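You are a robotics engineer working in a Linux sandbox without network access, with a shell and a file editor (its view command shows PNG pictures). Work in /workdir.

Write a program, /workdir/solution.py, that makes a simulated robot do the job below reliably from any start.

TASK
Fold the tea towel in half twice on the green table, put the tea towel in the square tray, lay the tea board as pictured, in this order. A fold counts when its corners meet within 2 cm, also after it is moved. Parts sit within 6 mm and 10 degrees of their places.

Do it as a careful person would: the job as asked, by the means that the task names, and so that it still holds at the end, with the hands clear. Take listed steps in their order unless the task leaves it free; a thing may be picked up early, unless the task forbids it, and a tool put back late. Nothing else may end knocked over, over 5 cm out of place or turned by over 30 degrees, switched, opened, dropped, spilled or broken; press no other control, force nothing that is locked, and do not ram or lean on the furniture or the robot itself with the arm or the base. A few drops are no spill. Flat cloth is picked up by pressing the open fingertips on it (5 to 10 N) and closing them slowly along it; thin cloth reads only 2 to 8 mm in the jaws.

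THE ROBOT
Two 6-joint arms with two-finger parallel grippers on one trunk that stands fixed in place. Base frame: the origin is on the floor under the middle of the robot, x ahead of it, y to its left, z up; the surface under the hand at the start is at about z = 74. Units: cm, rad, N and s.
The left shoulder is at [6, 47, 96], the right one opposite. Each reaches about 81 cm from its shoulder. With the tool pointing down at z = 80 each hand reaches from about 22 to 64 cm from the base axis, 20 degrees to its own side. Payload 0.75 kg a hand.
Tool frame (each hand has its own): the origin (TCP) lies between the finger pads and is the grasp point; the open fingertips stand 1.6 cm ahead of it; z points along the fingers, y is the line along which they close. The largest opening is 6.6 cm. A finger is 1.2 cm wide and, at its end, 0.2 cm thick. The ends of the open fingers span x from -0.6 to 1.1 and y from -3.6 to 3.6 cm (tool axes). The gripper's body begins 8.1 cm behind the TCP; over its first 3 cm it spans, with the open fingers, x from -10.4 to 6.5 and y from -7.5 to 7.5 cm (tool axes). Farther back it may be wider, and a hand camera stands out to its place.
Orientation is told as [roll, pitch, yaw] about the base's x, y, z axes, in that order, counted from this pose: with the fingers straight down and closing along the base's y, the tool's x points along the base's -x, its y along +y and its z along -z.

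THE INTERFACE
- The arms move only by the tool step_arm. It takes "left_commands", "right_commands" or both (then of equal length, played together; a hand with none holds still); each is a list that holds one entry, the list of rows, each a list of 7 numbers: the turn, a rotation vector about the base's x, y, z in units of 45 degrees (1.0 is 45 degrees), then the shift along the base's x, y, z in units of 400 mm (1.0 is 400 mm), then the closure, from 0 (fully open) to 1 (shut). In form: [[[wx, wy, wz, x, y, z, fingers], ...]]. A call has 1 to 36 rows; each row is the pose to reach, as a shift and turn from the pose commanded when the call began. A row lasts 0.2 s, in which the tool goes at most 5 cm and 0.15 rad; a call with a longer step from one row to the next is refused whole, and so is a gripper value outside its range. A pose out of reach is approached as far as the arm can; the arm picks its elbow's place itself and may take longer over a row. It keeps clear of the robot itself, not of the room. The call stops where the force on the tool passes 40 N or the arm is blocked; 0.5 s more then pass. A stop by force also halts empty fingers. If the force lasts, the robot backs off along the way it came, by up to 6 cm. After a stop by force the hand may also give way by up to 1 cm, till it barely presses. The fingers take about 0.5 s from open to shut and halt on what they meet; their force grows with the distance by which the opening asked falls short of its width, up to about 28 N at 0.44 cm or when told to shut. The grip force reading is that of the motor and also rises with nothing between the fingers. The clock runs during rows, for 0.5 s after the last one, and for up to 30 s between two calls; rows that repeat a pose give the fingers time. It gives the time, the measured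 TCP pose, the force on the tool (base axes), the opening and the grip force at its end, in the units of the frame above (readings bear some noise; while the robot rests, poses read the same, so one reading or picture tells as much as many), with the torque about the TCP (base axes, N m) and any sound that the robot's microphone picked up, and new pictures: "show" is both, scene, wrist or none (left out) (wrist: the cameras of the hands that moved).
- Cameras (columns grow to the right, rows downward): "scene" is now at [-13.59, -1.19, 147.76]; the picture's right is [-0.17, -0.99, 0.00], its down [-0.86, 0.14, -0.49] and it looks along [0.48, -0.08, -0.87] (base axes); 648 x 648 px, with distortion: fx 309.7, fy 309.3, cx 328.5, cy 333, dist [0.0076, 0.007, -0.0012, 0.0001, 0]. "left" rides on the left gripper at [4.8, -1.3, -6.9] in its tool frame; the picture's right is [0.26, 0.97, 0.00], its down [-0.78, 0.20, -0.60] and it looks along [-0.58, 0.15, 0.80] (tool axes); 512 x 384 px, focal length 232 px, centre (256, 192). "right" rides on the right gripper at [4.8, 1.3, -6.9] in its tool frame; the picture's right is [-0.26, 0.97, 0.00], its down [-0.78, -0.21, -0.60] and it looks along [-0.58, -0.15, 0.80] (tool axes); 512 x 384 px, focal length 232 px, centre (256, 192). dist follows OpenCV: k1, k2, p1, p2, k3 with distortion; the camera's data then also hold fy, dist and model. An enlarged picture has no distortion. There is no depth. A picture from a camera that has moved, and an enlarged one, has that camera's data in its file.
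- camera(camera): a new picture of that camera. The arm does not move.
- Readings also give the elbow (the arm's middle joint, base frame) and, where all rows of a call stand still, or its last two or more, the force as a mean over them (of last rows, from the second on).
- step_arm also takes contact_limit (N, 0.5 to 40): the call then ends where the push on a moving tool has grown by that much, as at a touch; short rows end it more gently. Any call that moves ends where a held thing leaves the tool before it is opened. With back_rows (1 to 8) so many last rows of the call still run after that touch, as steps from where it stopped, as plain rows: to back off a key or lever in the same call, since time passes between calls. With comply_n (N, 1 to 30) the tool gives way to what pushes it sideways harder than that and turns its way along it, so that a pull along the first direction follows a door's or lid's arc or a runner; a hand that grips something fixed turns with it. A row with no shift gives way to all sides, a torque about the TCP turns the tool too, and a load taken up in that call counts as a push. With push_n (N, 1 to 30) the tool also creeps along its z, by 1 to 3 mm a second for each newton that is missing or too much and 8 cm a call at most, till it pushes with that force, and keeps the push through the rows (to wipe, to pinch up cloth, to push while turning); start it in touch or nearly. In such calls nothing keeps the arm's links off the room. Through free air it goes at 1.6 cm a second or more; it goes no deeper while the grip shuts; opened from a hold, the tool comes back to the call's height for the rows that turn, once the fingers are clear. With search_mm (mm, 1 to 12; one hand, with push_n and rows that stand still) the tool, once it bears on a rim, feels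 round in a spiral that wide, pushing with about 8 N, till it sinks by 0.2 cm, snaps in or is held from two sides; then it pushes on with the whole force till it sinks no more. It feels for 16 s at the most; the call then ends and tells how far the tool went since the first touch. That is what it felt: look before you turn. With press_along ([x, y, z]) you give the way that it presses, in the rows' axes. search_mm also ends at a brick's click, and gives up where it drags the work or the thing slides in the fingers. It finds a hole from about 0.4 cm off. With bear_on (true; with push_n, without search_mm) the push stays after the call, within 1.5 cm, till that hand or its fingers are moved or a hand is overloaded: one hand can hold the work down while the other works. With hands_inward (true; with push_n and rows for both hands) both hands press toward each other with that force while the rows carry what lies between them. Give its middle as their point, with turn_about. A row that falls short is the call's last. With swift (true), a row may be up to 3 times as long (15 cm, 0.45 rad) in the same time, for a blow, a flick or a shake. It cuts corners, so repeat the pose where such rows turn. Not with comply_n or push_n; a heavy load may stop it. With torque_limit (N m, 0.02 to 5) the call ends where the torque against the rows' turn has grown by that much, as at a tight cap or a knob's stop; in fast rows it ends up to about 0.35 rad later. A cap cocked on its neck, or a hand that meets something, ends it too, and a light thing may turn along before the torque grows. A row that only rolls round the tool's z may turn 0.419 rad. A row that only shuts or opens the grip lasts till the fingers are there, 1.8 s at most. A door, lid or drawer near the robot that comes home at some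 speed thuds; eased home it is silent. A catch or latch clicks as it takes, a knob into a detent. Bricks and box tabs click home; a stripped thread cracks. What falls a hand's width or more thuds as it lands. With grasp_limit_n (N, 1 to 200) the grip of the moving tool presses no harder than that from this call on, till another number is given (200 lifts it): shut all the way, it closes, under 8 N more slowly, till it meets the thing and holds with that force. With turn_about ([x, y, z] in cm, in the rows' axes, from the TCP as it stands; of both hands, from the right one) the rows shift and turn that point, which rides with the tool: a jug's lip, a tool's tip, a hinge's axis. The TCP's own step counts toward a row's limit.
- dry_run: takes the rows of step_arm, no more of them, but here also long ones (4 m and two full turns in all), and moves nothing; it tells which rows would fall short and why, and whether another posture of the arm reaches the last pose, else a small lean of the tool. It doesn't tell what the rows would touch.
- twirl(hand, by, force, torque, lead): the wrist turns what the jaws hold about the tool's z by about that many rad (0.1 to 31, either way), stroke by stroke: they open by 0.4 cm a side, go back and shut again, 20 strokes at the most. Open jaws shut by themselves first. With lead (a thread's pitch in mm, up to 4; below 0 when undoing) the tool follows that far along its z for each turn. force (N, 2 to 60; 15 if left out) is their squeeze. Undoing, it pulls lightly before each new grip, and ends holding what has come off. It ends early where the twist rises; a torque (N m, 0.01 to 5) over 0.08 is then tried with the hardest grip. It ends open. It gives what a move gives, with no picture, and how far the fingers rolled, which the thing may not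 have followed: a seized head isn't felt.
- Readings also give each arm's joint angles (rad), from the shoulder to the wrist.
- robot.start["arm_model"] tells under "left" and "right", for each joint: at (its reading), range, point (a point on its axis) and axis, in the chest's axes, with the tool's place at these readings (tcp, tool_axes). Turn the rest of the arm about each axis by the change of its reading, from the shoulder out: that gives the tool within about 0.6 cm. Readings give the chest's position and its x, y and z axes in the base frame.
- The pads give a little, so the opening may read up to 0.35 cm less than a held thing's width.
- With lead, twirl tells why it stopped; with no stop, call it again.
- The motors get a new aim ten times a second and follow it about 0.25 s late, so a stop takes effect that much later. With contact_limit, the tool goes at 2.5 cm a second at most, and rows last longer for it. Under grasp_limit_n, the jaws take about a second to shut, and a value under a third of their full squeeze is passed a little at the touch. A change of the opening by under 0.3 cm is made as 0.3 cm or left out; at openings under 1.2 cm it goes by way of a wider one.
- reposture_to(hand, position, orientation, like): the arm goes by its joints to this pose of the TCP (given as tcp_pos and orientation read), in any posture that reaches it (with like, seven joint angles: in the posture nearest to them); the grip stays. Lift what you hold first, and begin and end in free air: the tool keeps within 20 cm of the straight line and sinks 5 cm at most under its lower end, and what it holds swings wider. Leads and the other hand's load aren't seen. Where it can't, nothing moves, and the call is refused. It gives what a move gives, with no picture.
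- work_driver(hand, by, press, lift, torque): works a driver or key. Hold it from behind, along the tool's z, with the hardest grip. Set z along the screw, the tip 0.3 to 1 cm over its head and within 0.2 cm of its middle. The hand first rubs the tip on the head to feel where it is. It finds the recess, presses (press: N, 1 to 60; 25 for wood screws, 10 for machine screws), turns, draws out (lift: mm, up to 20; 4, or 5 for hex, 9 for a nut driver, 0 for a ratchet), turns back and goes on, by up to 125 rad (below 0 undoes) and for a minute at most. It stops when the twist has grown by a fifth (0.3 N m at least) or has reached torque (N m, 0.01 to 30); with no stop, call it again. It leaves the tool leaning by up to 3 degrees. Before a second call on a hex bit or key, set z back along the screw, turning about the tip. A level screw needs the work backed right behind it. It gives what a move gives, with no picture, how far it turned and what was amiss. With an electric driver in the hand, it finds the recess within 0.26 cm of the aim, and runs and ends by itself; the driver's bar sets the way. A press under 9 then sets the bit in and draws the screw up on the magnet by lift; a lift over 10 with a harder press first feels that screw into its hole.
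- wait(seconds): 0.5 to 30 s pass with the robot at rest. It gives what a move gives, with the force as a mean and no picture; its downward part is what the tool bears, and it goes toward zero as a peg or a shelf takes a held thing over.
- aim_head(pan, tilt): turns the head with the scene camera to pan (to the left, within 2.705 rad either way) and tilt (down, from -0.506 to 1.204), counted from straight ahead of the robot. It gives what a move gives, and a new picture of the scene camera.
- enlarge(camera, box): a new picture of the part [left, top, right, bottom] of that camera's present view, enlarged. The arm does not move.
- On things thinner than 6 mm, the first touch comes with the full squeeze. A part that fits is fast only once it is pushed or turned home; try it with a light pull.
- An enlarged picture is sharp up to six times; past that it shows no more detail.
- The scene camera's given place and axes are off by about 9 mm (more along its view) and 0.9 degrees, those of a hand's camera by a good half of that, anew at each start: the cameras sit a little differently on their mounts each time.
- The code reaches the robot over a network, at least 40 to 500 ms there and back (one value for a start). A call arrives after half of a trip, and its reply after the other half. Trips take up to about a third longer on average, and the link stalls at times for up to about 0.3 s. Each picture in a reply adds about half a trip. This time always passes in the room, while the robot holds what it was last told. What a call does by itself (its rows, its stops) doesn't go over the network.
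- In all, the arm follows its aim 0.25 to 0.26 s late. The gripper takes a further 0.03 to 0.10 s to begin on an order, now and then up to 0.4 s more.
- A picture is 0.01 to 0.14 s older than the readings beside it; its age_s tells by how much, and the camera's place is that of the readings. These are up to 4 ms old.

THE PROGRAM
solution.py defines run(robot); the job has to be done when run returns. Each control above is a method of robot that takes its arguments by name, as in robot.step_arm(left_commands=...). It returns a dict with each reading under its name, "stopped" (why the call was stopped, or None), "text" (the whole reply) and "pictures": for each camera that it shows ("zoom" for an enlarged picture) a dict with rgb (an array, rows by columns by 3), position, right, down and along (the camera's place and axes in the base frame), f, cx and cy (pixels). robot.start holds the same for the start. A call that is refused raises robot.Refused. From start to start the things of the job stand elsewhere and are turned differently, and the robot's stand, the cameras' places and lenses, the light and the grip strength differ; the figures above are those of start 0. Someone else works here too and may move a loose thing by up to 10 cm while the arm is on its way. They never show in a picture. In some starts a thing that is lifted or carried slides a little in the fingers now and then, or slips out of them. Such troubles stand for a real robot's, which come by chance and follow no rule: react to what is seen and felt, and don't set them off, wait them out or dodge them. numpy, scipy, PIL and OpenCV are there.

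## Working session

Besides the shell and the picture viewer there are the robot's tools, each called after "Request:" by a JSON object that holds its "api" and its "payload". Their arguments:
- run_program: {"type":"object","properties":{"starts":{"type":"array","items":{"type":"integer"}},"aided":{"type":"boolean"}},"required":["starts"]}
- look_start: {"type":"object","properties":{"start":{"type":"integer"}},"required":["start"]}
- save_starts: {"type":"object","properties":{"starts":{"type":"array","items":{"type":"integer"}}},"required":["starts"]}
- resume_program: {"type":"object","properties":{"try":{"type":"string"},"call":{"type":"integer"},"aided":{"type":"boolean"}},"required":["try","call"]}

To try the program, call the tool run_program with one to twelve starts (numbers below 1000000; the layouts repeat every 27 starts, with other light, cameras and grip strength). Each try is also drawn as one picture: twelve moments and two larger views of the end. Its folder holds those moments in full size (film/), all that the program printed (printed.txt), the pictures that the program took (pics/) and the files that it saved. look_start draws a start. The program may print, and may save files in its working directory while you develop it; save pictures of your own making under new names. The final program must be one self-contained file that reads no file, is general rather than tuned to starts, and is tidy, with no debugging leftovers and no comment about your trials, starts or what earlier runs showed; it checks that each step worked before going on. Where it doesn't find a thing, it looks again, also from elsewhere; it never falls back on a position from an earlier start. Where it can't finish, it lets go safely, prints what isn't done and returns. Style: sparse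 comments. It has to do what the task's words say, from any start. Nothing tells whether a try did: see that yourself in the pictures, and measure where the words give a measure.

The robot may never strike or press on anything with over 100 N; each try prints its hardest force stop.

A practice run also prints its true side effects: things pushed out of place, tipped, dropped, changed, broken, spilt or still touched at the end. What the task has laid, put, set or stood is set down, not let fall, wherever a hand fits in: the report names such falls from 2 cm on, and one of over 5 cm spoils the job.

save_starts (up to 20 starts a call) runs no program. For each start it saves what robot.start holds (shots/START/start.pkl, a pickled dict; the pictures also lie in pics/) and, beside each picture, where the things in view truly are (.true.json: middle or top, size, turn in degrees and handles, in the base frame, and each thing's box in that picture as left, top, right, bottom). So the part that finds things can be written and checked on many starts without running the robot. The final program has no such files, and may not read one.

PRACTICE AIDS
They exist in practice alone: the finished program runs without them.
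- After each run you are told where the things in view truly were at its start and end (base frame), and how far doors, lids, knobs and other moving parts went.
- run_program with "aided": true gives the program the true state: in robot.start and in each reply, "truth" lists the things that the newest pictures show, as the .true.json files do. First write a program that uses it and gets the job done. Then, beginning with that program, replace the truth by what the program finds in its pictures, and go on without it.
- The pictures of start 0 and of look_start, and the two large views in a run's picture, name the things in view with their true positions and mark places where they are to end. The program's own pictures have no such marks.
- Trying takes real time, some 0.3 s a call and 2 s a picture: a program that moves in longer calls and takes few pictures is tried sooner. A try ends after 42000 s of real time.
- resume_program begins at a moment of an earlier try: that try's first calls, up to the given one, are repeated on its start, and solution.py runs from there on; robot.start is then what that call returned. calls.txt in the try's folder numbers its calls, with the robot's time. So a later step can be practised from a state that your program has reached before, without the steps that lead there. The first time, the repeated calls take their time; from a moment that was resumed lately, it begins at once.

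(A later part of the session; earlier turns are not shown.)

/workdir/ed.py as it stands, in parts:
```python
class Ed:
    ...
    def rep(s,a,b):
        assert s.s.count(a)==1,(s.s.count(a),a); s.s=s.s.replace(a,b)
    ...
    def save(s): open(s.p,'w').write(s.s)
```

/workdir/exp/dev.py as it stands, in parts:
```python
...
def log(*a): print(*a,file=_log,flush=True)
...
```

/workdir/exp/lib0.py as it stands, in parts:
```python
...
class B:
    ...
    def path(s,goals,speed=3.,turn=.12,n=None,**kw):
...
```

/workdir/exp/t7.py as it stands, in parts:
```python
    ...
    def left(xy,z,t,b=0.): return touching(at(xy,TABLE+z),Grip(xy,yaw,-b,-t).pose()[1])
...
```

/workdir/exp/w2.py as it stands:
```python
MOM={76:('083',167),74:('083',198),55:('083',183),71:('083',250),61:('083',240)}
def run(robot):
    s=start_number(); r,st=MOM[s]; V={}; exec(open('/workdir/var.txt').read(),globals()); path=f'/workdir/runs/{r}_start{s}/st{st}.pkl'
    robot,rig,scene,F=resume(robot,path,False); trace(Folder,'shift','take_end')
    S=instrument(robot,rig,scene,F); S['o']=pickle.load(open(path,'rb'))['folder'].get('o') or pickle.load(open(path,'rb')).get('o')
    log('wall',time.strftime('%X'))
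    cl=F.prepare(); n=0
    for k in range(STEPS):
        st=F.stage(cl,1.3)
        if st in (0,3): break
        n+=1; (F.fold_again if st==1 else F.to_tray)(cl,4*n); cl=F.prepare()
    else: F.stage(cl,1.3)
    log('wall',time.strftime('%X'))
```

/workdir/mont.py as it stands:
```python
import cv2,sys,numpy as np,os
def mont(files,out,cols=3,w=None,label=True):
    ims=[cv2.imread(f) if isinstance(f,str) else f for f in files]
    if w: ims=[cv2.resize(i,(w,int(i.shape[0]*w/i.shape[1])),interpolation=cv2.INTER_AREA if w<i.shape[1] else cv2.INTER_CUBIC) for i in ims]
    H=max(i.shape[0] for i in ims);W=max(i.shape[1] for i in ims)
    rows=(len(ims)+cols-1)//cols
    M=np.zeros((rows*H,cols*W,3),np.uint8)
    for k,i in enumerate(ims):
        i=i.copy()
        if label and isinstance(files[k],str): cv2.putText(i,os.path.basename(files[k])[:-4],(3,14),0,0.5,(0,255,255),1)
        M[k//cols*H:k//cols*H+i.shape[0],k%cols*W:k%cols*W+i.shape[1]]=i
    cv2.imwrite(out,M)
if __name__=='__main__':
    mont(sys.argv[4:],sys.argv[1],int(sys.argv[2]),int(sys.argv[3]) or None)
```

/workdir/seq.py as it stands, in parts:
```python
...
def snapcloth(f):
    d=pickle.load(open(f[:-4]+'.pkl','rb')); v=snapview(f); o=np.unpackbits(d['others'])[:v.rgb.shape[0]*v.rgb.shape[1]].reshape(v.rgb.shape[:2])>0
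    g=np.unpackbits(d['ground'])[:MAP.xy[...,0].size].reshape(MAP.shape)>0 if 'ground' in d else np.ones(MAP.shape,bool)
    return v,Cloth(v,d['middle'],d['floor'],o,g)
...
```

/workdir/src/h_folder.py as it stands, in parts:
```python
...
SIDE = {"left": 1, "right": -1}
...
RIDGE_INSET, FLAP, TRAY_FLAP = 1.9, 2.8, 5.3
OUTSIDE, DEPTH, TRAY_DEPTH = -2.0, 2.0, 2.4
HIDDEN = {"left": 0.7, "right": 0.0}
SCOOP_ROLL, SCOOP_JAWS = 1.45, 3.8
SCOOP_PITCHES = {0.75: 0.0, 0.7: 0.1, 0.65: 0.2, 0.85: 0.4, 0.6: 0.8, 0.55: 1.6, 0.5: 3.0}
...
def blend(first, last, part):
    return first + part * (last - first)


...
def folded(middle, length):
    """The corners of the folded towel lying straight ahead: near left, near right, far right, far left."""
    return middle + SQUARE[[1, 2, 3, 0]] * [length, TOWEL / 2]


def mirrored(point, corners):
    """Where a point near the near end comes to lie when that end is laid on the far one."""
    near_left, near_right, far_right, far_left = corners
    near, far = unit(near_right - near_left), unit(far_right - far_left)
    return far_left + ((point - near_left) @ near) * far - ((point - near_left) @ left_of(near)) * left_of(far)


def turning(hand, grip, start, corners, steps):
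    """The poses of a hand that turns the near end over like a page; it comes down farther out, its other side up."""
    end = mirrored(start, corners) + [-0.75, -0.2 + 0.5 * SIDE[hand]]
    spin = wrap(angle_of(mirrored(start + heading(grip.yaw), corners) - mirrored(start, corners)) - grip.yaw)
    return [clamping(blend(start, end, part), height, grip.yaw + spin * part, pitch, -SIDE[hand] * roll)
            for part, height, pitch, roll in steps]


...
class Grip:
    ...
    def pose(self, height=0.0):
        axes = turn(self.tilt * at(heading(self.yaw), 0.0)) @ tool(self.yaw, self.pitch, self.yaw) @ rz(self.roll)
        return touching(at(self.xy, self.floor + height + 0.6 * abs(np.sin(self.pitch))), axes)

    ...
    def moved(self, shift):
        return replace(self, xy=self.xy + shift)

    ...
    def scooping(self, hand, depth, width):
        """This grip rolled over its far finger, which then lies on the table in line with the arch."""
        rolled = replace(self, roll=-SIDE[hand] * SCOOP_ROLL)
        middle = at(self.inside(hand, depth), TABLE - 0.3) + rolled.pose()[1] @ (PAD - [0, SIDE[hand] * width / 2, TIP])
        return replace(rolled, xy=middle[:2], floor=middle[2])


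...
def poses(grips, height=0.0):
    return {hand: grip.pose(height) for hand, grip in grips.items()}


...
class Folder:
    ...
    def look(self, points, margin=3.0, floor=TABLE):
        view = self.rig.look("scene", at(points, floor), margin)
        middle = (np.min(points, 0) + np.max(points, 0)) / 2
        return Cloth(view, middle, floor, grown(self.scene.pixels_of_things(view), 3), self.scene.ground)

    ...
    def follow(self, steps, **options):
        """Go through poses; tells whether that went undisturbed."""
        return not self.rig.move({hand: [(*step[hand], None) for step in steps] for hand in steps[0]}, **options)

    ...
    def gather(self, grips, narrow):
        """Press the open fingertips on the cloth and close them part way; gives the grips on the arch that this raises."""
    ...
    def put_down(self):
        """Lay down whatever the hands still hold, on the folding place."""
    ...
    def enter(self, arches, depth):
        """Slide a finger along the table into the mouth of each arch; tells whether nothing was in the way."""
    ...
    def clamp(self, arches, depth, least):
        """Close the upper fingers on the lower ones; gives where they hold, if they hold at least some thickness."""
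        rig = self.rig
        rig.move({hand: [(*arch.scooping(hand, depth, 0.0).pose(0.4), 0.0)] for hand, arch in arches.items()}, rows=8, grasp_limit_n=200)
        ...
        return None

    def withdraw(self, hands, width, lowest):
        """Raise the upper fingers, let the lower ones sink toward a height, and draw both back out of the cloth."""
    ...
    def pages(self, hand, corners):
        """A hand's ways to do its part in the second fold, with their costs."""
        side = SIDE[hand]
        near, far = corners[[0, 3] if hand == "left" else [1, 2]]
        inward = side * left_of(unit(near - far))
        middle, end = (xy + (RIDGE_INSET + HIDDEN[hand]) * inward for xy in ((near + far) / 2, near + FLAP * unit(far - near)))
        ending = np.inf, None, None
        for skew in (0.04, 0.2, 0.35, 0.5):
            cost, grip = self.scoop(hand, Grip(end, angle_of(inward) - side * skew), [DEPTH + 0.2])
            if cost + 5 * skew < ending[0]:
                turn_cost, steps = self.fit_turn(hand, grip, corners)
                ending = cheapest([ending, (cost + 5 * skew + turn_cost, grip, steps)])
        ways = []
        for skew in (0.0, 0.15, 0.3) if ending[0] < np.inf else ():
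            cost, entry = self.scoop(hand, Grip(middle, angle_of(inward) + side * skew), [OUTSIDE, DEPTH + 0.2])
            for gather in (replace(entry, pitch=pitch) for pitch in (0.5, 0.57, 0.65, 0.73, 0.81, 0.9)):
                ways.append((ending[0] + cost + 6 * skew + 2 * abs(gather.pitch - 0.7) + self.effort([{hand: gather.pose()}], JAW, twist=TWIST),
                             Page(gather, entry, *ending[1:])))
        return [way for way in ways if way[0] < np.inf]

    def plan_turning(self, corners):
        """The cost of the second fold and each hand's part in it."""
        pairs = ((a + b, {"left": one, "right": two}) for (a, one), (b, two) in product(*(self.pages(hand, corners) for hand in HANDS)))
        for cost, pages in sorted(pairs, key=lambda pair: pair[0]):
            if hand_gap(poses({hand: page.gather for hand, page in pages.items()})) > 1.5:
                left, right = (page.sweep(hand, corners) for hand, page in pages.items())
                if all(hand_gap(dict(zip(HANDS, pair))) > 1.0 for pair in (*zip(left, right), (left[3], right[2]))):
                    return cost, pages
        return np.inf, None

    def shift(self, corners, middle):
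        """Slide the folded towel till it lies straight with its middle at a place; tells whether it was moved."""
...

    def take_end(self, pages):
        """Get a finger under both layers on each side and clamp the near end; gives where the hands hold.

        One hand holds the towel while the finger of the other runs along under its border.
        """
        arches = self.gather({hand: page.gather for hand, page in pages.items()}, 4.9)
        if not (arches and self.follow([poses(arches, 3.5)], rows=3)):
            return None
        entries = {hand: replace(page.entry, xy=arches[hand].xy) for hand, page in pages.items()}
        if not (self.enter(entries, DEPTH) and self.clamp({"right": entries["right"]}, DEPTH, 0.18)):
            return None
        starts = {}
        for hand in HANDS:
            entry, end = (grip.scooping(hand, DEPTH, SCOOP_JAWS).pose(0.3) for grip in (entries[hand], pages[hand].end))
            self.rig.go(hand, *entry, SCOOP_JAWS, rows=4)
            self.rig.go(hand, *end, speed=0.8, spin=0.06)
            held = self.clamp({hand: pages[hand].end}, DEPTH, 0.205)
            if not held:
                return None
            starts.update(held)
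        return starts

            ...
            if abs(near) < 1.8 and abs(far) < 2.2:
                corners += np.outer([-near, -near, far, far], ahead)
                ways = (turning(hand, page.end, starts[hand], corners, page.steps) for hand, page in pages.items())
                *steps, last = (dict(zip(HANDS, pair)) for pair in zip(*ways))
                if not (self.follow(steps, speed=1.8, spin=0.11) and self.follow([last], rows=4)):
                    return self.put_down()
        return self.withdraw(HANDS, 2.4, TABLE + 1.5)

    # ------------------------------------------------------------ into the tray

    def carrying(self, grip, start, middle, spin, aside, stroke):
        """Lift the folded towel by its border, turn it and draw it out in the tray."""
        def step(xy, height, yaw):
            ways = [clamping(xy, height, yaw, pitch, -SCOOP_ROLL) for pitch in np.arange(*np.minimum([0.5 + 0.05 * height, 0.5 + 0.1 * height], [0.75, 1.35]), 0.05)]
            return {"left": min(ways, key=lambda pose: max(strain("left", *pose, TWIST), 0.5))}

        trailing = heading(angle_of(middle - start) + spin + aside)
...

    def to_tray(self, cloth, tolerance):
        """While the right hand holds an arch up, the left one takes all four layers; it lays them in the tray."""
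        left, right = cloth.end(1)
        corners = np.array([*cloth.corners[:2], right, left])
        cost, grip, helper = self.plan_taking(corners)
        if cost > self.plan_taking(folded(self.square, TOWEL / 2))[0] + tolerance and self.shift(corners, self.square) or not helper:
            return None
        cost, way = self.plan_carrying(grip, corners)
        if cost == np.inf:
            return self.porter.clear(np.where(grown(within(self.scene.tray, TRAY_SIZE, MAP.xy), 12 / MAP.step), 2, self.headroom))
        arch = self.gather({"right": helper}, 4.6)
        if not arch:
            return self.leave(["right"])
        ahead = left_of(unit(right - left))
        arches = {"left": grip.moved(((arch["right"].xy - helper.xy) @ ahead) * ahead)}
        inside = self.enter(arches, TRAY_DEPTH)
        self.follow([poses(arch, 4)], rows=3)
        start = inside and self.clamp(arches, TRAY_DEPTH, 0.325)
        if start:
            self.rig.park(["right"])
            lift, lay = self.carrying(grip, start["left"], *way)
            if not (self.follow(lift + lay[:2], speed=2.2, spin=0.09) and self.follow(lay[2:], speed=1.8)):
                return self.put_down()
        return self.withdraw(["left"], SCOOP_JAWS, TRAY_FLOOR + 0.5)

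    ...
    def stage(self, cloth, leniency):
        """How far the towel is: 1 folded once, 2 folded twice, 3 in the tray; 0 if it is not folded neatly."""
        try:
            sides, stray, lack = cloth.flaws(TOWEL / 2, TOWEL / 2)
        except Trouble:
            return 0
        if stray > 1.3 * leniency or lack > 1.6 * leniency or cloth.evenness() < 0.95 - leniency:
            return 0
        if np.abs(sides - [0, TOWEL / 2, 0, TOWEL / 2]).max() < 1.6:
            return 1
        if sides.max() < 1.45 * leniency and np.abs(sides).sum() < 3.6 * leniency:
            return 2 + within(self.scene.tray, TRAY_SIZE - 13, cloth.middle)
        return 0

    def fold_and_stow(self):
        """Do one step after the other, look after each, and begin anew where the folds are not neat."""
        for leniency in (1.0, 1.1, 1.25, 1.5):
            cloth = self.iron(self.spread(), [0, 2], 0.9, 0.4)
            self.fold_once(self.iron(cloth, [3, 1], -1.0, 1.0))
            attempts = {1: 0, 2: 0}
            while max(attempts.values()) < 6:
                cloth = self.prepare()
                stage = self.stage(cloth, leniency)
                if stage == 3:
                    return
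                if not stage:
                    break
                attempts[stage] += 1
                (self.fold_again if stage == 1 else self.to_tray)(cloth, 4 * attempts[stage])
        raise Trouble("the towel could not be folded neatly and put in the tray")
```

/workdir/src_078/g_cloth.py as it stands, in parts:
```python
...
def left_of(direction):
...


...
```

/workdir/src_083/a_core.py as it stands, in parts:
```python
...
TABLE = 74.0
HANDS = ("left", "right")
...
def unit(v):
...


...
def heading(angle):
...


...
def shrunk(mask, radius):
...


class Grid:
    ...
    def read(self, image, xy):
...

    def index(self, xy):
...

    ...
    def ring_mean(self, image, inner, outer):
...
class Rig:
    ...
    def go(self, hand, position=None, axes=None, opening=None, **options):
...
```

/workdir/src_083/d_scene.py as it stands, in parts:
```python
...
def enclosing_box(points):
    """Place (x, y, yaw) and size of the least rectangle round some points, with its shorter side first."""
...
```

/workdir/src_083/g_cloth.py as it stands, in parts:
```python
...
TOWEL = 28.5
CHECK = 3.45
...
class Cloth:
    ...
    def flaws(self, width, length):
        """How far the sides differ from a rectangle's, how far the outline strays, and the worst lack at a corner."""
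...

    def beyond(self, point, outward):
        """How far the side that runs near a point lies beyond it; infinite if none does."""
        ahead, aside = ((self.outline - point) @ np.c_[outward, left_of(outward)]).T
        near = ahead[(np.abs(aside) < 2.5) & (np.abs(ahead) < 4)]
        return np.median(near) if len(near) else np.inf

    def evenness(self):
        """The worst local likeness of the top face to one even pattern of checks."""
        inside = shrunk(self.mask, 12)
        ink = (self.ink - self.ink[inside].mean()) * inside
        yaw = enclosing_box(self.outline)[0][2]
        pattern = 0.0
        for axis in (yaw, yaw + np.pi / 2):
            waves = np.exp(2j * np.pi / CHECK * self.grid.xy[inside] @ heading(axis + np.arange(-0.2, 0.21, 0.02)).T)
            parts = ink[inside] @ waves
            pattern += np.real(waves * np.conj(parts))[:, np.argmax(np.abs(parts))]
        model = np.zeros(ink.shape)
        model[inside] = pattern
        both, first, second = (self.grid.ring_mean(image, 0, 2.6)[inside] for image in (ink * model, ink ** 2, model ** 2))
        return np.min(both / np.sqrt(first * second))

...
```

View /workdir/pics/a.png

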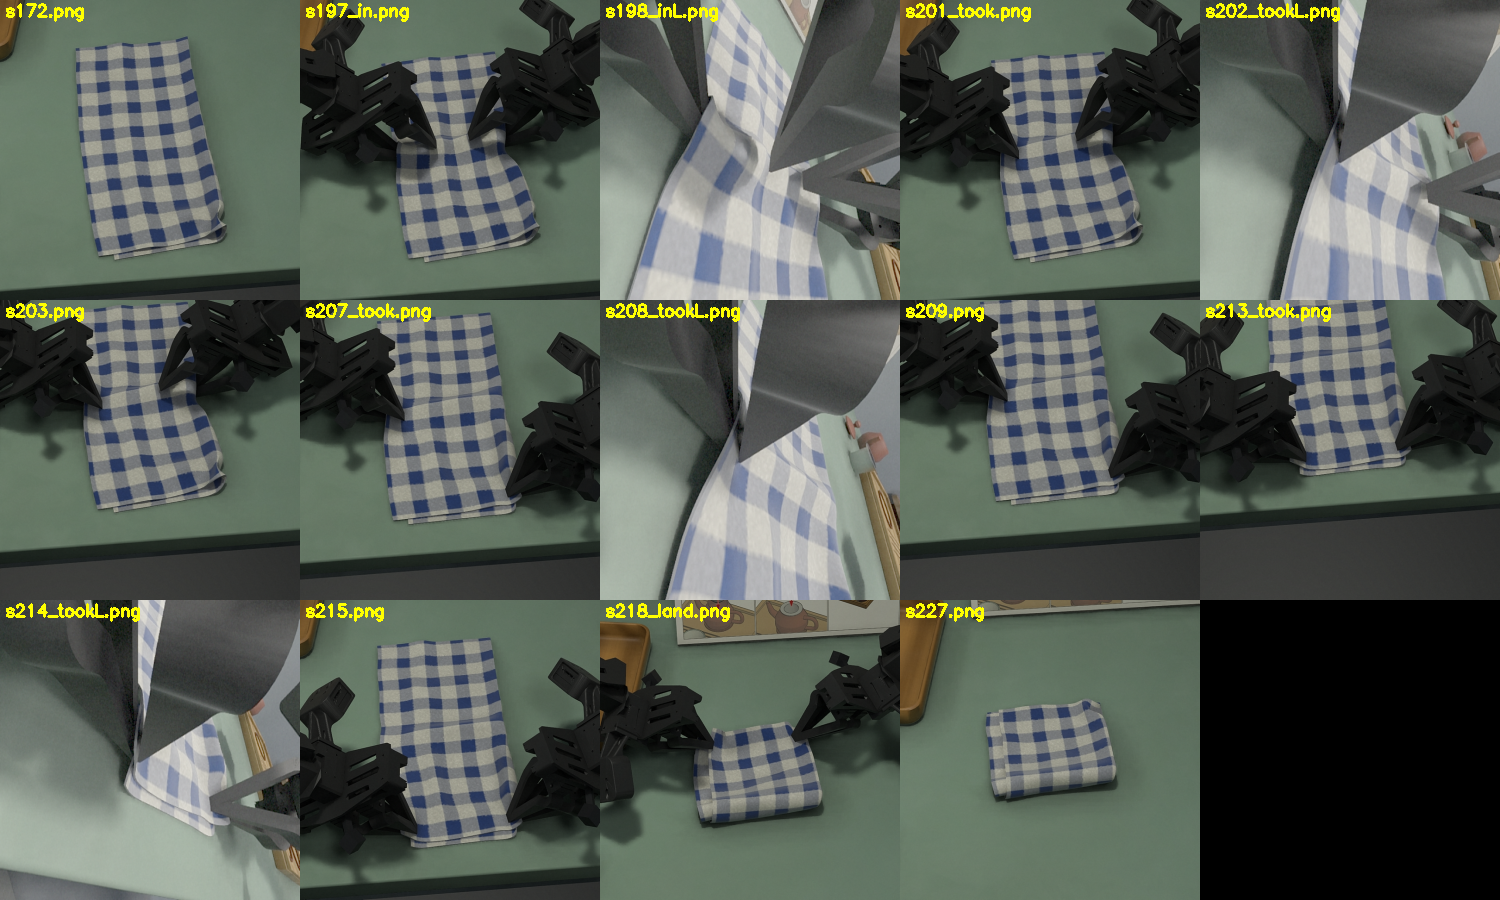

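```bash
cd /workdir; cat > e1.py <<'E'
from ed import Ed
e=Ed('src/h_folder.py')
s=open('src/h_folder.py').read()
a=s.index('    def take_end(self'); b=s.index('    # ------------------------------------------------------------ into the tray')
e.rep(s[a:b],'''    def take_end(self, pages, corners, least):
        """Get a finger under both layers on each side and clamp the near end; gives where the hands hold, and its corners.

        One hand holds the towel while the finger of the other runs along under its border.
        """
        arches = self.gather({hand: page.gather for hand, page in pages.items()}, 4.9)
        if not (arches and self.follow([poses(arches, 3.5)], rows=3)):
            return None
        entries = {hand: replace(page.entry, xy=arches[hand].xy) for hand, page in pages.items()}
        if not (self.enter(entries, DEPTH) and self.clamp({"left": entries["left"]}, DEPTH, least)):
            return None
        starts, ahead = {}, lengthwise(corners)
        for hand, side, thickness in (("right", [1, 2], 0.16), ("left", [0, 3], least)):
            cloth, outward = self.look(corners), SIDE[hand] * left_of(ahead)
            drift = (cloth.beyond(blend(*corners[side], 0.19), outward, 0.0) * outward
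                     - cloth.beyond(corners[:2].mean(0), -ahead, -SHRINK) * ahead)
            end = pages[hand].end.moved(drift - SHRINK * ahead)
            self.rig.go(hand, *entries[hand].scooping(hand, DEPTH, SCOOP_JAWS).pose(0.3), SCOOP_JAWS, rows=4)
            self.rig.go(hand, *end.scooping(hand, DEPTH, SCOOP_JAWS).pose(0.3), speed=0.8, spin=0.06)
            held = self.clamp({hand: end}, DEPTH, thickness)
            if not held:
                return None
            starts.update(held)
        return starts, corners + np.outer([1, 1, 0, 0], drift)

    def fold_again(self, cloth, attempt):
        """Lay the near end on the far one, or only slide the towel to its place if that makes it much easier."""
        corners = np.array([*cloth.end(-1), *cloth.end(1)[::-1]])
        cost, pages = self.plan_turning(corners)
        if cost > self.plan_turning(folded(self.strip, TOWEL))[0] + 4 * attempt and self.shift(corners, self.strip) or not pages:
            return None
        taken = self.take_end(pages, corners, 0.205 if attempt < 3 else 0.185)
        if taken:
            starts, corners = taken
            cloth, ahead = self.look(corners), lengthwise(corners)
            near, far = cloth.beyond(corners[:2].mean(0), -ahead), cloth.beyond(corners[2:].mean(0), ahead)
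            if abs(near) < 1.8 and abs(far) < 2.2:
                corners += np.outer([-near, -near, far, far], ahead)
                ways = (turning(hand, page.end, starts[hand], corners, page.steps) for hand, page in pages.items())
                *steps, last = (dict(zip(HANDS, pair)) for pair in zip(*ways))
                if not (self.follow(steps, speed=1.8, spin=0.11) and self.follow([last], rows=4)):
                    return self.put_down()
        return self.withdraw(HANDS, 2.4, TABLE + 1.5)

''')
e.rep('''def mirrored(point''','''def lengthwise(corners):
    return unit(corners[2:].mean(0) - corners[:2].mean(0))


def mirrored(point''')
e.rep('HIDDEN = {"left": 0.7, "right": 0.0}\n','HIDDEN = {"left": 0.6, "right": 0.0}\nSHRINK = 0.6\n')
e.rep('middle, end = (xy + (RIDGE_INSET + HIDDEN[hand]) * inward for xy in ((near + far) / 2, near + FLAP * unit(far - near)))',
      'middle, end = (xy + RIDGE_INSET * inward for xy in ((near + far) / 2, near + FLAP * unit(far - near) + HIDDEN[hand] * inward))')
e.rep('(left[3], right[2])','(left[2], right[3])')
e.rep('OUTSIDE, DEPTH, TRAY_DEPTH = -2.0','OUTSIDE, DEPTH, TRAY_DEPTH = -1.5')
e.rep('[-0.75, -0.2 + 0.5','[-0.8, -0.2 + 0.5')
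e.rep('def to_tray(self, cloth, tolerance)','def to_tray(self, cloth, attempt)')
e.rep('TOWEL / 2))[0] + tolerance and','TOWEL / 2))[0] + 4 * attempt and')
e.rep('(cloth, 4 * attempts[stage])','(cloth, attempts[stage])')
e.save()
e=Ed('src/g_cloth.py')
e.rep('''    def beyond(self, point, outward):
        """How far the side that runs near a point lies beyond it; infinite if none does."""''','''    def beyond(self, point, outward, unseen=np.inf):
        """How far the side that runs near a point lies beyond it."""''')
e.rep('''(np.abs(ahead) < 4)]
        return np.median(near) if len(near) else np.inf''','''(np.abs(ahead) < 3)]
        return np.median(near) if len(near) else unseen''')
e.save()
E
python3 e1.py; sed -i 's/(cl,4\*n)/(cl,n)/' exp/w2.py; echo 'STEPS=3' > var.txt; ./build.sh exp/t3.py exp/e18.py exp/w2.py
cat > d23.py <<'E'
from L import *
import re
from seq import snapcloth
def local(self):
    inside = shrunk(self.mask, 12)
    ink = (self.ink - self.ink[inside].mean()) * inside
    yaw = enclosing_box(self.outline)[0][2]
    pattern = 0.0
    for axis in (yaw, yaw + np.pi / 2):
        waves = np.exp(2j * np.pi / CHECK * self.grid.xy[inside] @ heading(axis + np.arange(-0.2, 0.21, 0.02)).T)
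        parts = ink[inside] @ waves
        pattern += np.real(waves * np.conj(parts))[:, np.argmax(np.abs(parts))]
    model = np.zeros(ink.shape); model[inside] = pattern
    both, first, second = (self.grid.ring_mean(image, 0, 2.6)[inside] for image in (ink * model, ink ** 2, model ** 2))
    return both / np.sqrt(first * second)
out=[]
for d in sorted(sum((glob.glob(f'runs/{r}_start*') for r in ('078','079','080','083','086')),[])):
    last=None
    for l in open(d+'/log.txt'):
        m=re.match(r'#(\d+) .* SNAP \[',l)
        if m: last=int(m[1])
        if re.match('>>> (fold2|tray) stage',l) and 'T-A' not in l:
            f=d+'/s%03d.png'%last
            try:
                v,cl=snapcloth(f); e=local(cl); fl=cl.flaws(TOWEL/2,TOWEL/2)
                print(d[5:],last,l[4:22].strip(),l.split('top')[-1].strip(),'| ev min %.2f q10 %.2f q25 %.2f mean %.2f'%(e.min(),*np.quantile(e,[.1,.25]),e.mean()),np.round(fl[0],1),'%.1f %.1f'%fl[1:])
            except Exception as x: print(d,last,l[:22],'ERR',x)
E
python3 d23.py
```

```text
078_start40 248 fold2 stage 2 1.0 1.9 | ev min 0.27 q10 0.61 q25 0.78 mean 0.80 [ 0.1 -0.3  0.1 -0.1] 0.5 0.4
078_start40 285 tray stage 3 0.7 A 3.1 | ev min 0.37 q10 0.64 q25 0.72 mean 0.76 [-0.1 -0.2  0.   0.3] 0.6 0.8
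078_start42 221 fold2 stage 2 4.3 4.8 | ev min 0.08 q10 0.25 q25 0.33 mean 0.47 [ 0.5  1.2 -0.7 -1.8] 1.0 1.5
078_start42 257 tray stage 0 16.3 5.3 | ev min -0.40 q10 -0.20 q25 -0.03 mean 0.13 [ 2.7 -4.8 19.4  3.4] 4.7 11.6
080_start100 298 fold2 stage 2 1.6 1.6 | ev min 0.50 q10 0.68 q25 0.82 mean 0.82 [0.2 0.  1.2 0.1] 0.9 1.2
080_start100 335 tray stage 3 2.3 A 3.2 | ev min 0.16 q10 0.62 q25 0.71 mean 0.77 [-0.3  0.2 -0.3 -0.4] 1.2 1.3
080_start101 268 fold2 stage 2 3.8 2.9 | ev min 0.19 q10 0.48 q25 0.61 mean 0.67 [ 0.5  0.8  1.5 -1.4] 0.7 0.8
080_start101 305 tray stage 0 2.9 A 4.1 | ev min 0.21 q10 0.66 q25 0.74 mean 0.77 [-0.2  0.9 -2.   2. ] 1.5 2.3
080_start106 251 fold2 stage 2 1.6 1.8 | ev min 0.47 q10 0.63 q25 0.75 mean 0.77 [ 0.4 -0.2  0.7 -0.4] 0.3 0.5
080_start106 287 tray stage 3 1.4 A 2.9 | ev min 0.33 q10 0.67 q25 0.74 mean 0.77 [ 1.4 -0.3  1.  -0.5] 0.7 0.9
080_start107 237 fold2 stage 2 1.4 2.8 | ev min 0.05 q10 0.47 q25 0.72 mean 0.75 [ 0.3 -1.7  0.   0.6] 0.4 0.6
080_start107 274 tray stage 0 2.0 A 2.8 | ev min -0.03 q10 0.56 q25 0.67 mean 0.74 [ 0.3  0.  -0.5 -0.4] 0.9 1.3
080_start81 295 fold2 stage 2 1.3 1.9 | ev min 0.43 q10 0.67 q25 0.79 mean 0.80 [ 0.3 -0.   0.6  0.1] 0.6 0.9
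080_start81 327 tray stage 0 3.5 A 5.0 | ev min -0.02 q10 0.35 q25 0.46 mean 0.58 [ 0.9  1.1 -0.4  0.3] 1.9 3.0
080_start82 257 fold2 stage 2 1.0 1.6 | ev min 0.43 q10 0.67 q25 0.79 mean 0.81 [ 0.4  0.  -0.2 -0. ] 0.3 0.5
080_start82 272 tray stage 2 1.0 A 1.5 | ev min 0.61 q10 0.75 q25 0.82 mean 0.83 [ 0.3 -0.2 -0.1  0.3] 0.3 0.5
080_start82 313 tray stage 3 0.7 A 3.1 | ev min 0.38 q10 0.67 q25 0.75 mean 0.78 [ 0.6  0.3  0.3 -0.4] 0.5 0.8
080_start84 252 fold2 stage 2 1.3 2.8 | ev min 0.13 q10 0.42 q25 0.64 mean 0.74 [ 0.3 -1.8  0.8 -0.3] 0.3 0.4
080_start84 295 tray stage 0 1.2 A 3.3 | ev min -0.38 q10 0.40 q25 0.60 mean 0.68 [-0.2  1.2 -0.7 -0.5] 1.6 1.4
080_start86 259 fold2 stage 2 1.6 2.0 | ev min 0.06 q10 0.58 q25 0.77 mean 0.78 [ 0.4  0.4  0.8 -0.7] 0.6 0.8
080_start86 273 tray stage 2 1.4 A 1.6 | ev min 0.52 q10 0.73 q25 0.82 mean 0.82 [ 0.2 -0.1  0.8  0.1] 0.6 0.7
080_start86 310 tray stage 3 1.4 A 3.0 | ev min 0.31 q10 0.65 q25 0.73 mean 0.77 [ 0.3 -0.1 -0.  -0.3] 0.3 0.5
080_start99 252 fold2 stage 2 1.3 2.1 | ev min 0.30 q10 0.65 q25 0.77 mean 0.79 [ 0.7  0.2  0.7 -0.4] 0.8 0.8
080_start99 266 tray stage 2 1.4 A 2.1 | ev min 0.62 q10 0.74 q25 0.81 mean 0.82 [ 0.7 -0.   0.5  0.1] 0.7 0.8
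080_start99 303 tray stage 0 7.4 A 6.0 | ev min 0.20 q10 0.47 q25 0.59 mean 0.66 [ 1.3  1.2 -1.5 -0.7] 1.7 1.9
083_start54 259 fold2 stage 2 1.3 1.6 | ev min 0.56 q10 0.72 q25 0.81 mean 0.82 [-0.  -0.   0.3 -0.2] 1.1 0.3
083_start54 296 tray stage 3 0.8 A 2.9 | ev min 0.52 q10 0.67 q25 0.73 mean 0.76 [ 0.1  0.5 -0.  -0.9] 1.0 0.6
083_start54 583 fold2 stage 2 1.1 2.0 | ev min 0.60 q10 0.78 q25 0.82 mean 0.83 [-0.2  0.5  0.6  0. ] 0.5 0.7
083_start54 615 tray stage 0 1.9 A 5.2 | ev min 0.12 q10 0.46 q25 0.52 mean 0.56 [0.  3.  0.  1.8] 1.2 1.0
083_start59 250 fold2 stage 0 1.9 2.3 | ev min 0.45 q10 0.71 q25 0.75 mean 0.77 [ 0.1 -0.1  1.5 -0.4] 1.3 1.7
083_start61 239 fold2 stage 2 1.9 1.9 | ev min 0.43 q10 0.66 q25 0.80 mean 0.81 [ 0.   0.2  1.  -0.3] 0.6 0.9
083_start61 284 tray stage 0 4.9 A 2.7 | ev min 0.48 q10 0.72 q25 0.78 mean 0.79 [ 0.8  0.7  1.8 -1.3] 1.0 1.2
083_start71 394 fold2 stage 2 2.8 2.5 | ev min 0.16 q10 0.41 q25 0.48 mean 0.57 [ 0.2 -1.1  0.4 -1.8] 1.0 0.5
083_start71 430 tray stage 0 2.5 A 3.8 | ev min 0.32 q10 0.45 q25 0.51 mean 0.60 [ 0.3 -0.5  1.2 -1.7] 1.7 0.6
083_start72 359 fold2 stage 0 8.9 4.6 | ev min 0.21 q10 0.44 q25 0.59 mean 0.64 [ 0.8 -8.2  5.7  5.5] 3.3 4.3
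083_start73 306 fold2 stage 0 2.0 2.5 | ev min -0.02 q10 0.31 q25 0.58 mean 0.69 [-0.3 -0.5  1.5 -0.8] 1.0 1.3
083_start74 250 fold2 stage 2 15.3 3.4 | ev min 0.01 q10 0.20 q25 0.39 mean 0.53 [ 0.3  0.  -0.1  0.5] 0.7 1.0
083_start74 287 tray stage 0 22.1 3.6 | ev min 0.02 q10 0.21 q25 0.49 mean 0.56 [ 1.3  3.7  1.5 -0.3] 1.3 1.9
083_start74 545 fold2 stage 0 1.9 3.9 | ev min 0.20 q10 0.43 q25 0.51 mean 0.62 [ 0.2 -1.3  1.5 -1. ] 1.1 1.1
086_start76 227 fold2 stage 2 1.7 3.0 | ev min 0.24 q10 0.40 q25 0.63 mean 0.70 [ 0.7 -1.5  0.4 -0.4] 0.5 0.7
```

Request:
{"api": "resume_program", "payload": {"try": "083_start55", "call": 183, "aided": true}}

```text
start 55: the program ran to its end; ended at 450 s after 112 calls; force stops 0; side effects: none; picture: runs/087_start55/film.png
truly, at the start (base frame, cm): tea towel middle [51.6, -11.9, 75.8], its own corners [[45.7, -4.6, 74.1], [46.5, -14.3, 74.1], [60.8, -20.5, 74.1], [60.4, -1.5, 74.1]], 34% lying open; green table top [58.8, 15.0, 74.0], turned 90.0 degrees; basket top [55.4, 16.0, 74.5], turned 91.0 degrees; bamboo tea board middle [43.8, -43.5, 75.1], turned -89.0 degrees; cup stand middle [31.6, 31.9, 74.6], turned -108.0 degrees; celadon cup middle [54.0, 34.1, 76.0], turned 166.0 degrees; cup stand middle [34.5, 16.5, 74.6], turned -161.0 degrees; celadon cup middle [30.3, -11.2, 76.0], turned 68.0 degrees; cup stand middle [35.4, -24.0, 74.6], turned -119.0 degrees; celadon cup middle [39.1, 0.4, 76.0], turned 145.0 degrees; small clay pot middle [71.3, -43.5, 76.8], turned 16.0 degrees; steel infuser middle [46.1, -27.1, 75.8], turned 53.0 degrees; clay lid middle [66.7, -15.8, 75.5], turned -70.0 degrees; square tray middle [55.4, 16.0, 75.5], turned 91.0 degrees
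truly, at the end (base frame, cm): tea towel middle [48.3, -7.1, 74.6], its own corners [[54.1, -0.6, 74.7], [53.8, 0.0, 74.1], [54.5, 0.3, 74.1], [54.0, -0.1, 74.4]], 26% lying open; green table top [58.8, 15.0, 74.0], turned 90.0 degrees; basket top [55.3, 16.1, 74.5], turned 91.0 degrees; bamboo tea board middle [43.8, -43.5, 75.1], turned -89.0 degrees; cup stand middle [31.6, 31.9, 74.6], turned -108.0 degrees; celadon cup middle [54.0, 34.1, 76.0], turned 166.0 degrees; cup stand middle [34.5, 16.5, 74.6], turned -161.0 degrees; celadon cup middle [28.4, 22.0, 76.0], turned 137.0 degrees; cup stand middle [63.8, -39.5, 74.6], turned 171.0 degrees; celadon cup middle [38.9, 28.1, 76.0], turned 165.0 degrees; small clay pot middle [71.3, -43.5, 76.8], turned 16.0 degrees; steel infuser middle [63.4, -50.4, 75.8], turned 34.0 degrees; clay lid middle [66.7, -15.8, 75.5], turned -70.0 degrees; thumb nut middle [30.8, 43.0, 74.5], turned -90.0 degrees; cell clamp middle [32.8, 49.2, 74.4], turned -90.0 degrees; thumb nut middle [35.8, 43.0, 74.5], turned -90.0 degrees
 stage 1 1.3 T-A [0.9 0.9] U-B [0.8 0.4]
fold2 stage 1 1.1 T-A [0.5 1. ] U-B [0.6 0.5]
fold2 stage 2 1.7 A(-0.2,-0.9,z0.6) T(-0.4,0.1,z0.5) U(0.5,0.6,z0.2) B(0.0,0.2,z0.1) top 2.1
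jaws [0.95]
tray stage 2 1.2 A(-0.0,-0.5,z0.7) T(-0.1,0.0,z0.4) U(0.4,0.4,z0.1) B(-0.3,0.1,z0.1) top 2.5
```

```bash
cd /workdir; grep -v SNAP runs/087_start55/log.txt | cut -c1-200 | tail -38; cat > d24.py <<'E'
import glob,cv2,os,sys,numpy as np
from mont import mont
d='runs/'+sys.argv[1]; lo,hi=int(sys.argv[2]),int(sys.argv[3]); W=int(os.environ.get('W',300))
num=lambda f:int(os.path.basename(f)[1:].split('_')[0].split('.')[0])
ims=[]
for f in sorted(glob.glob(d+'/s[0-9]*.png'),key=num):
    if not lo<=num(f)<=hi or 'riseR' in f or 'inR' in f: continue
    im=cv2.imread(f)
    if f.endswith('L.png'): im=np.uint8(255*(im[::-1,::-1]/255)**.5)
    im=cv2.resize(im,(W,W),interpolation=cv2.INTER_AREA); cv2.putText(im,os.path.basename(f),(5,16),0,.55,(0,255,255),2); ims.append(im)
mont(ims,'pics/a.png',int(os.environ.get('C',4)))
E
W=350 python3 d24.py 087_start55 250 300
```

```text
   @ in jaws 3.93 3.83 tips [40.2 -4.3  1.4] [ 39.8 -11.2   1.7] A(26.4,-2.2,z0.1) T(27.1,-1.0,z0.1) U(54.3,-1.3,z0.2) B(53.7,-1.6,z0.1)
   jaws [0.24]
   @ took jaws 0.24 3.83 tips [40.7 -3.3  0.9] [ 39.8 -11.1   1.7] A(26.2,-2.1,z0.1) T(26.9,-0.8,z0.1) U(54.6,-1.4,z0.1) B(54.1,-1.7,z0.1)
   jaws [0.44]
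   @ took jaws 0.24 0.44 tips [40.8 -3.2  1. ] [ 27.9 -12.6   0.5] A(26.2,-1.5,z0.1) T(27.0,-0.3,z0.2) U(54.6,-1.4,z0.1) B(54.1,-1.7,z0.1)
   jaws [0.31]
   @ took jaws 0.31 0.44 tips [28.4 -2.9  0.8] [ 27.9 -12.7   0.4] A(26.5,-1.7,z0.9) T(27.5,-0.9,z2.2) U(54.6,-1.4,z0.2) B(54.1,-1.7,z0.1)
#202-243 t=375.6 rt=444 take_end {'left': Page(gather=Grip(xy=array([40.93, -2.69]), yaw=np.f [[ 26.49  -0.04]
 [ 25.66 -14.03]
 [ 54.5  -16.04]
 [ 55.57  -1.55]] 0.20 -> ({'right': array([ 27.93, -12.65]), 'left': array([28.41, -2.,[[ 26.6   -0.19]
 [ 25.77 -14.18]
 [ 54.5  -16.04]
 [ 55.57  -1.55]])
   @ aim left [[26.72, -0.19], [25.89, -14.18], [54.18, -16.02], [55.25, -1.53]] start [28.41 -2.92] grip [29.16 -2.68] end [52.41 -3.71 75.6 ]
   @ aim right [[26.72, -0.19], [25.89, -14.18], [54.18, -16.02], [55.25, -1.53]] start [ 27.93 -12.65] grip [ 28.58 -12.33] end [ 51.6  -14.42  75.6 ]
   @ land jaws 0.34 0.24 tips [52.1 -3.9  1.7] [ 51.5 -14.1   1.8] A(53.9,-3.7,z2.8) T(52.2,-2.3,z3.4) U(54.7,-1.4,z0.2) B(54.2,-1.7,z0.1)
#202-251 t=390.2 rt=562 fold_again  2 -> None
STATE st257 call 257 t 394.9
   area 0.26
   @ stage 2 A(53.8,-2.6,z0.6) T(53.6,-1.6,z0.5) U(54.5,-1.1,z0.2) B(54.0,-1.5,z0.1) [ 0.5 -0.2  0.6 -0.2] 0.5 0.7 ev 0.25 corners [[40.7, -0.8], [40.7, -15.6], [54.8, -16.0], [54.8, -1.2]]
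>>> fold2 stage 2 1.7 A(-0.2,-0.9,z0.6) T(-0.4,0.1,z0.5) U(0.5,0.6,z0.2) B(0.0,0.2,z0.1) top 2.1
   taking 4.3 [[40.7, -0.8], [40.7, -15.6], [54.8, -15.9], [54.8, -1.1]]
   taking 0.7 [[34.8, -3.8], [34.8, -18.0], [49.1, -18.0], [49.1, -3.8]]
   carrying 0.2 0.65 -1.42 [ 0.06  0.   18.  ]
      press [-0.23 -0.14  0.71]
      press [-0.05 -0.16  0.7 ]
      press [-0.43  0.25  1.09]
      press [-0.44  0.32  0.93]
   @ tin jaws 3.86 tips [49.5 -5.1  1.4] A(53.3,-2.0,z0.9) T(53.1,-1.2,z1.2) U(53.8,-0.5,z0.7) B(53.1,-1.0,z0.7)
>>> jaws [0.95]
   @ ttook jaws 0.95 tips [49.2 -3.8  0.5] A(54.0,-1.3,z2.6) T(54.0,-0.5,z2.3) U(54.3,0.2,z1.9) B(53.1,-0.5,z1.9)
#257-289 t=445.5 rt=1039 to_tray  3 -> None
STATE st295 call 295 t 450.1
   area 0.25
   @ stage 2 A(54.2,-0.7,z0.7) T(54.1,-0.2,z0.4) U(54.6,0.2,z0.1) B(53.9,-0.1,z0.1) [ 0.2  0.1 -0.5 -0.4] 0.9 0.8 ev 0.28 corners [[41.5, -0.3], [42.1, -14.8], [56.5, -14.4], [55.3, -0.8]]
>>> tray stage 2 1.2 A(-0.0,-0.5,z0.7) T(-0.1,0.0,z0.4) U(0.4,0.4,z0.1) B(-0.3,0.1,z0.1) top 2.5
wall 09:38:11
```

View /workdir/pics/a.png

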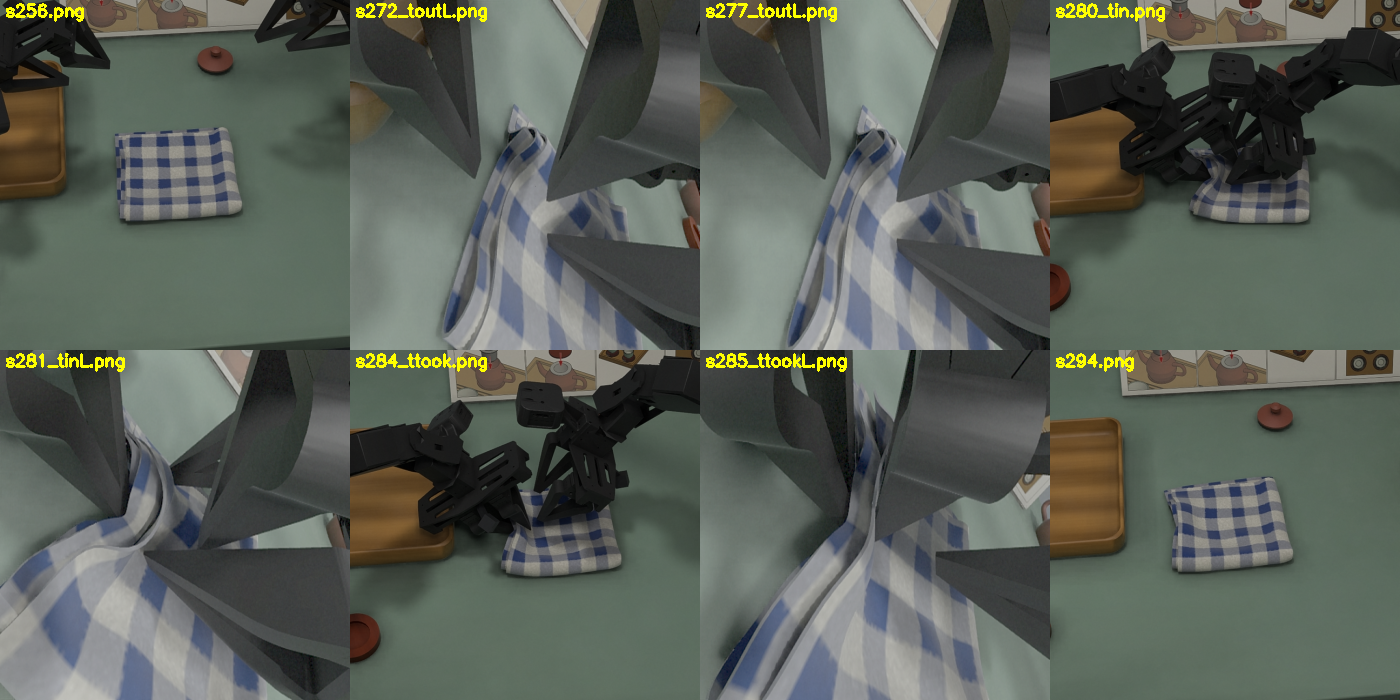

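```bash
cd /workdir; cat > e1.py <<'E'
from ed import Ed
e=Ed('src/h_folder.py')
e.rep('[-0.8, -0.2 + 0.5','[-0.8, 0.1 + 0.5')
e.rep('TOWEL / 2))[0] + 4 * attempt and','TOWEL / 2))[0] + 2 * attempt and')
e.rep('TOWEL))[0] + 4 * attempt and','TOWEL))[0] + 3 * attempt and')
e.rep('cloth.evenness() < 0.95 - leniency','cloth.evenness() < 0.55 / leniency')
e.save()
e=Ed('src/g_cloth.py')
e.rep('"""The worst local likeness of the top face to one even pattern of checks."""','"""How like one even pattern of checks three quarters of the top face are at least."""')
e.rep('return np.min(both / np.sqrt(first * second))','return np.quantile(both / np.sqrt(first * second), 0.25)')
e.save()
E
python3 e1.py; cat spv.py; python3 spv.py 083 59:250 73:306 78:330
```

```text
# spv.py RUN start[:from[:to]]... : every survey picture with what was done next
from L import *
import sys,re
from mont import mont
run=sys.argv[1]; ims=[]; W=int(os.environ.get('W',195)); H=float(os.environ.get('H',23)); C=int(os.environ.get('C',8))
for a in sys.argv[2:]:
    s,lo,hi=(a.split(':')+['0','9999'])[:3] if a.count(':')!=1 else a.split(':')+['9999']
    d=f'runs/{run}_start{s}'; L=open(d+'/log.txt').read().split('\n')
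    snaps=[(i,int(l[1:].split()[0])) for i,l in enumerate(L) if re.match(r'#\d+ t=\S+ rt=\d+ SNAP \[',l)]
    for (i,n),(j,_) in zip(snaps,snaps[1:]+[(len(L),0)]):
        if not int(lo)<=n<=int(hi): continue
        T='\n'.join(L[i:j]); acts=[]
        for key,tag in ((' fetch  -> True','fetch'),(' unpinch ','two'),(' spread_by_one','one'),(' retrieve ','retr'),(' put_down','PUT'),('pinch False','MISS'),(' swivel .*True','swiv'),(' comb .*True','comb'),(' rub .*True','rub'),(' smooth .*True','sm'),(' fold_once','F1'),(' take_end','F2'),(' to_tray','tray')):
            if re.search(key,T): acts.append(tag)
        if 'slide' in T and not acts: acts.append('slide')
        if 'sm' in acts: acts[acts.index('sm')]='sm'+''.join(re.findall(r"\('(l|r)",T.split('slide')[1].split('\n')[0]))
        f=d+'/s%03d.png'%n; v=snapview(f); c=pickle.load(open(f[:-4]+'.pkl','rb'))['middle']
        im=cv2.resize(top(v,c,H,H/W,marks=v.corners),(W,W),interpolation=cv2.INTER_AREA); cv2.putText(im,f'{s}:{n} %.0f,%.0f'%tuple(c[:2]),(3,13),0,.42,(255,255,0),1); cv2.putText(im,' '.join(acts),(3,W-5),0,.45,(255,255,0),1); ims.append(im[...,::-1].copy())
    if os.environ.get('ROW'):
        while len(ims)%C: ims.append(0*ims[0])
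mont(ims,'pics/a.png',C)
```

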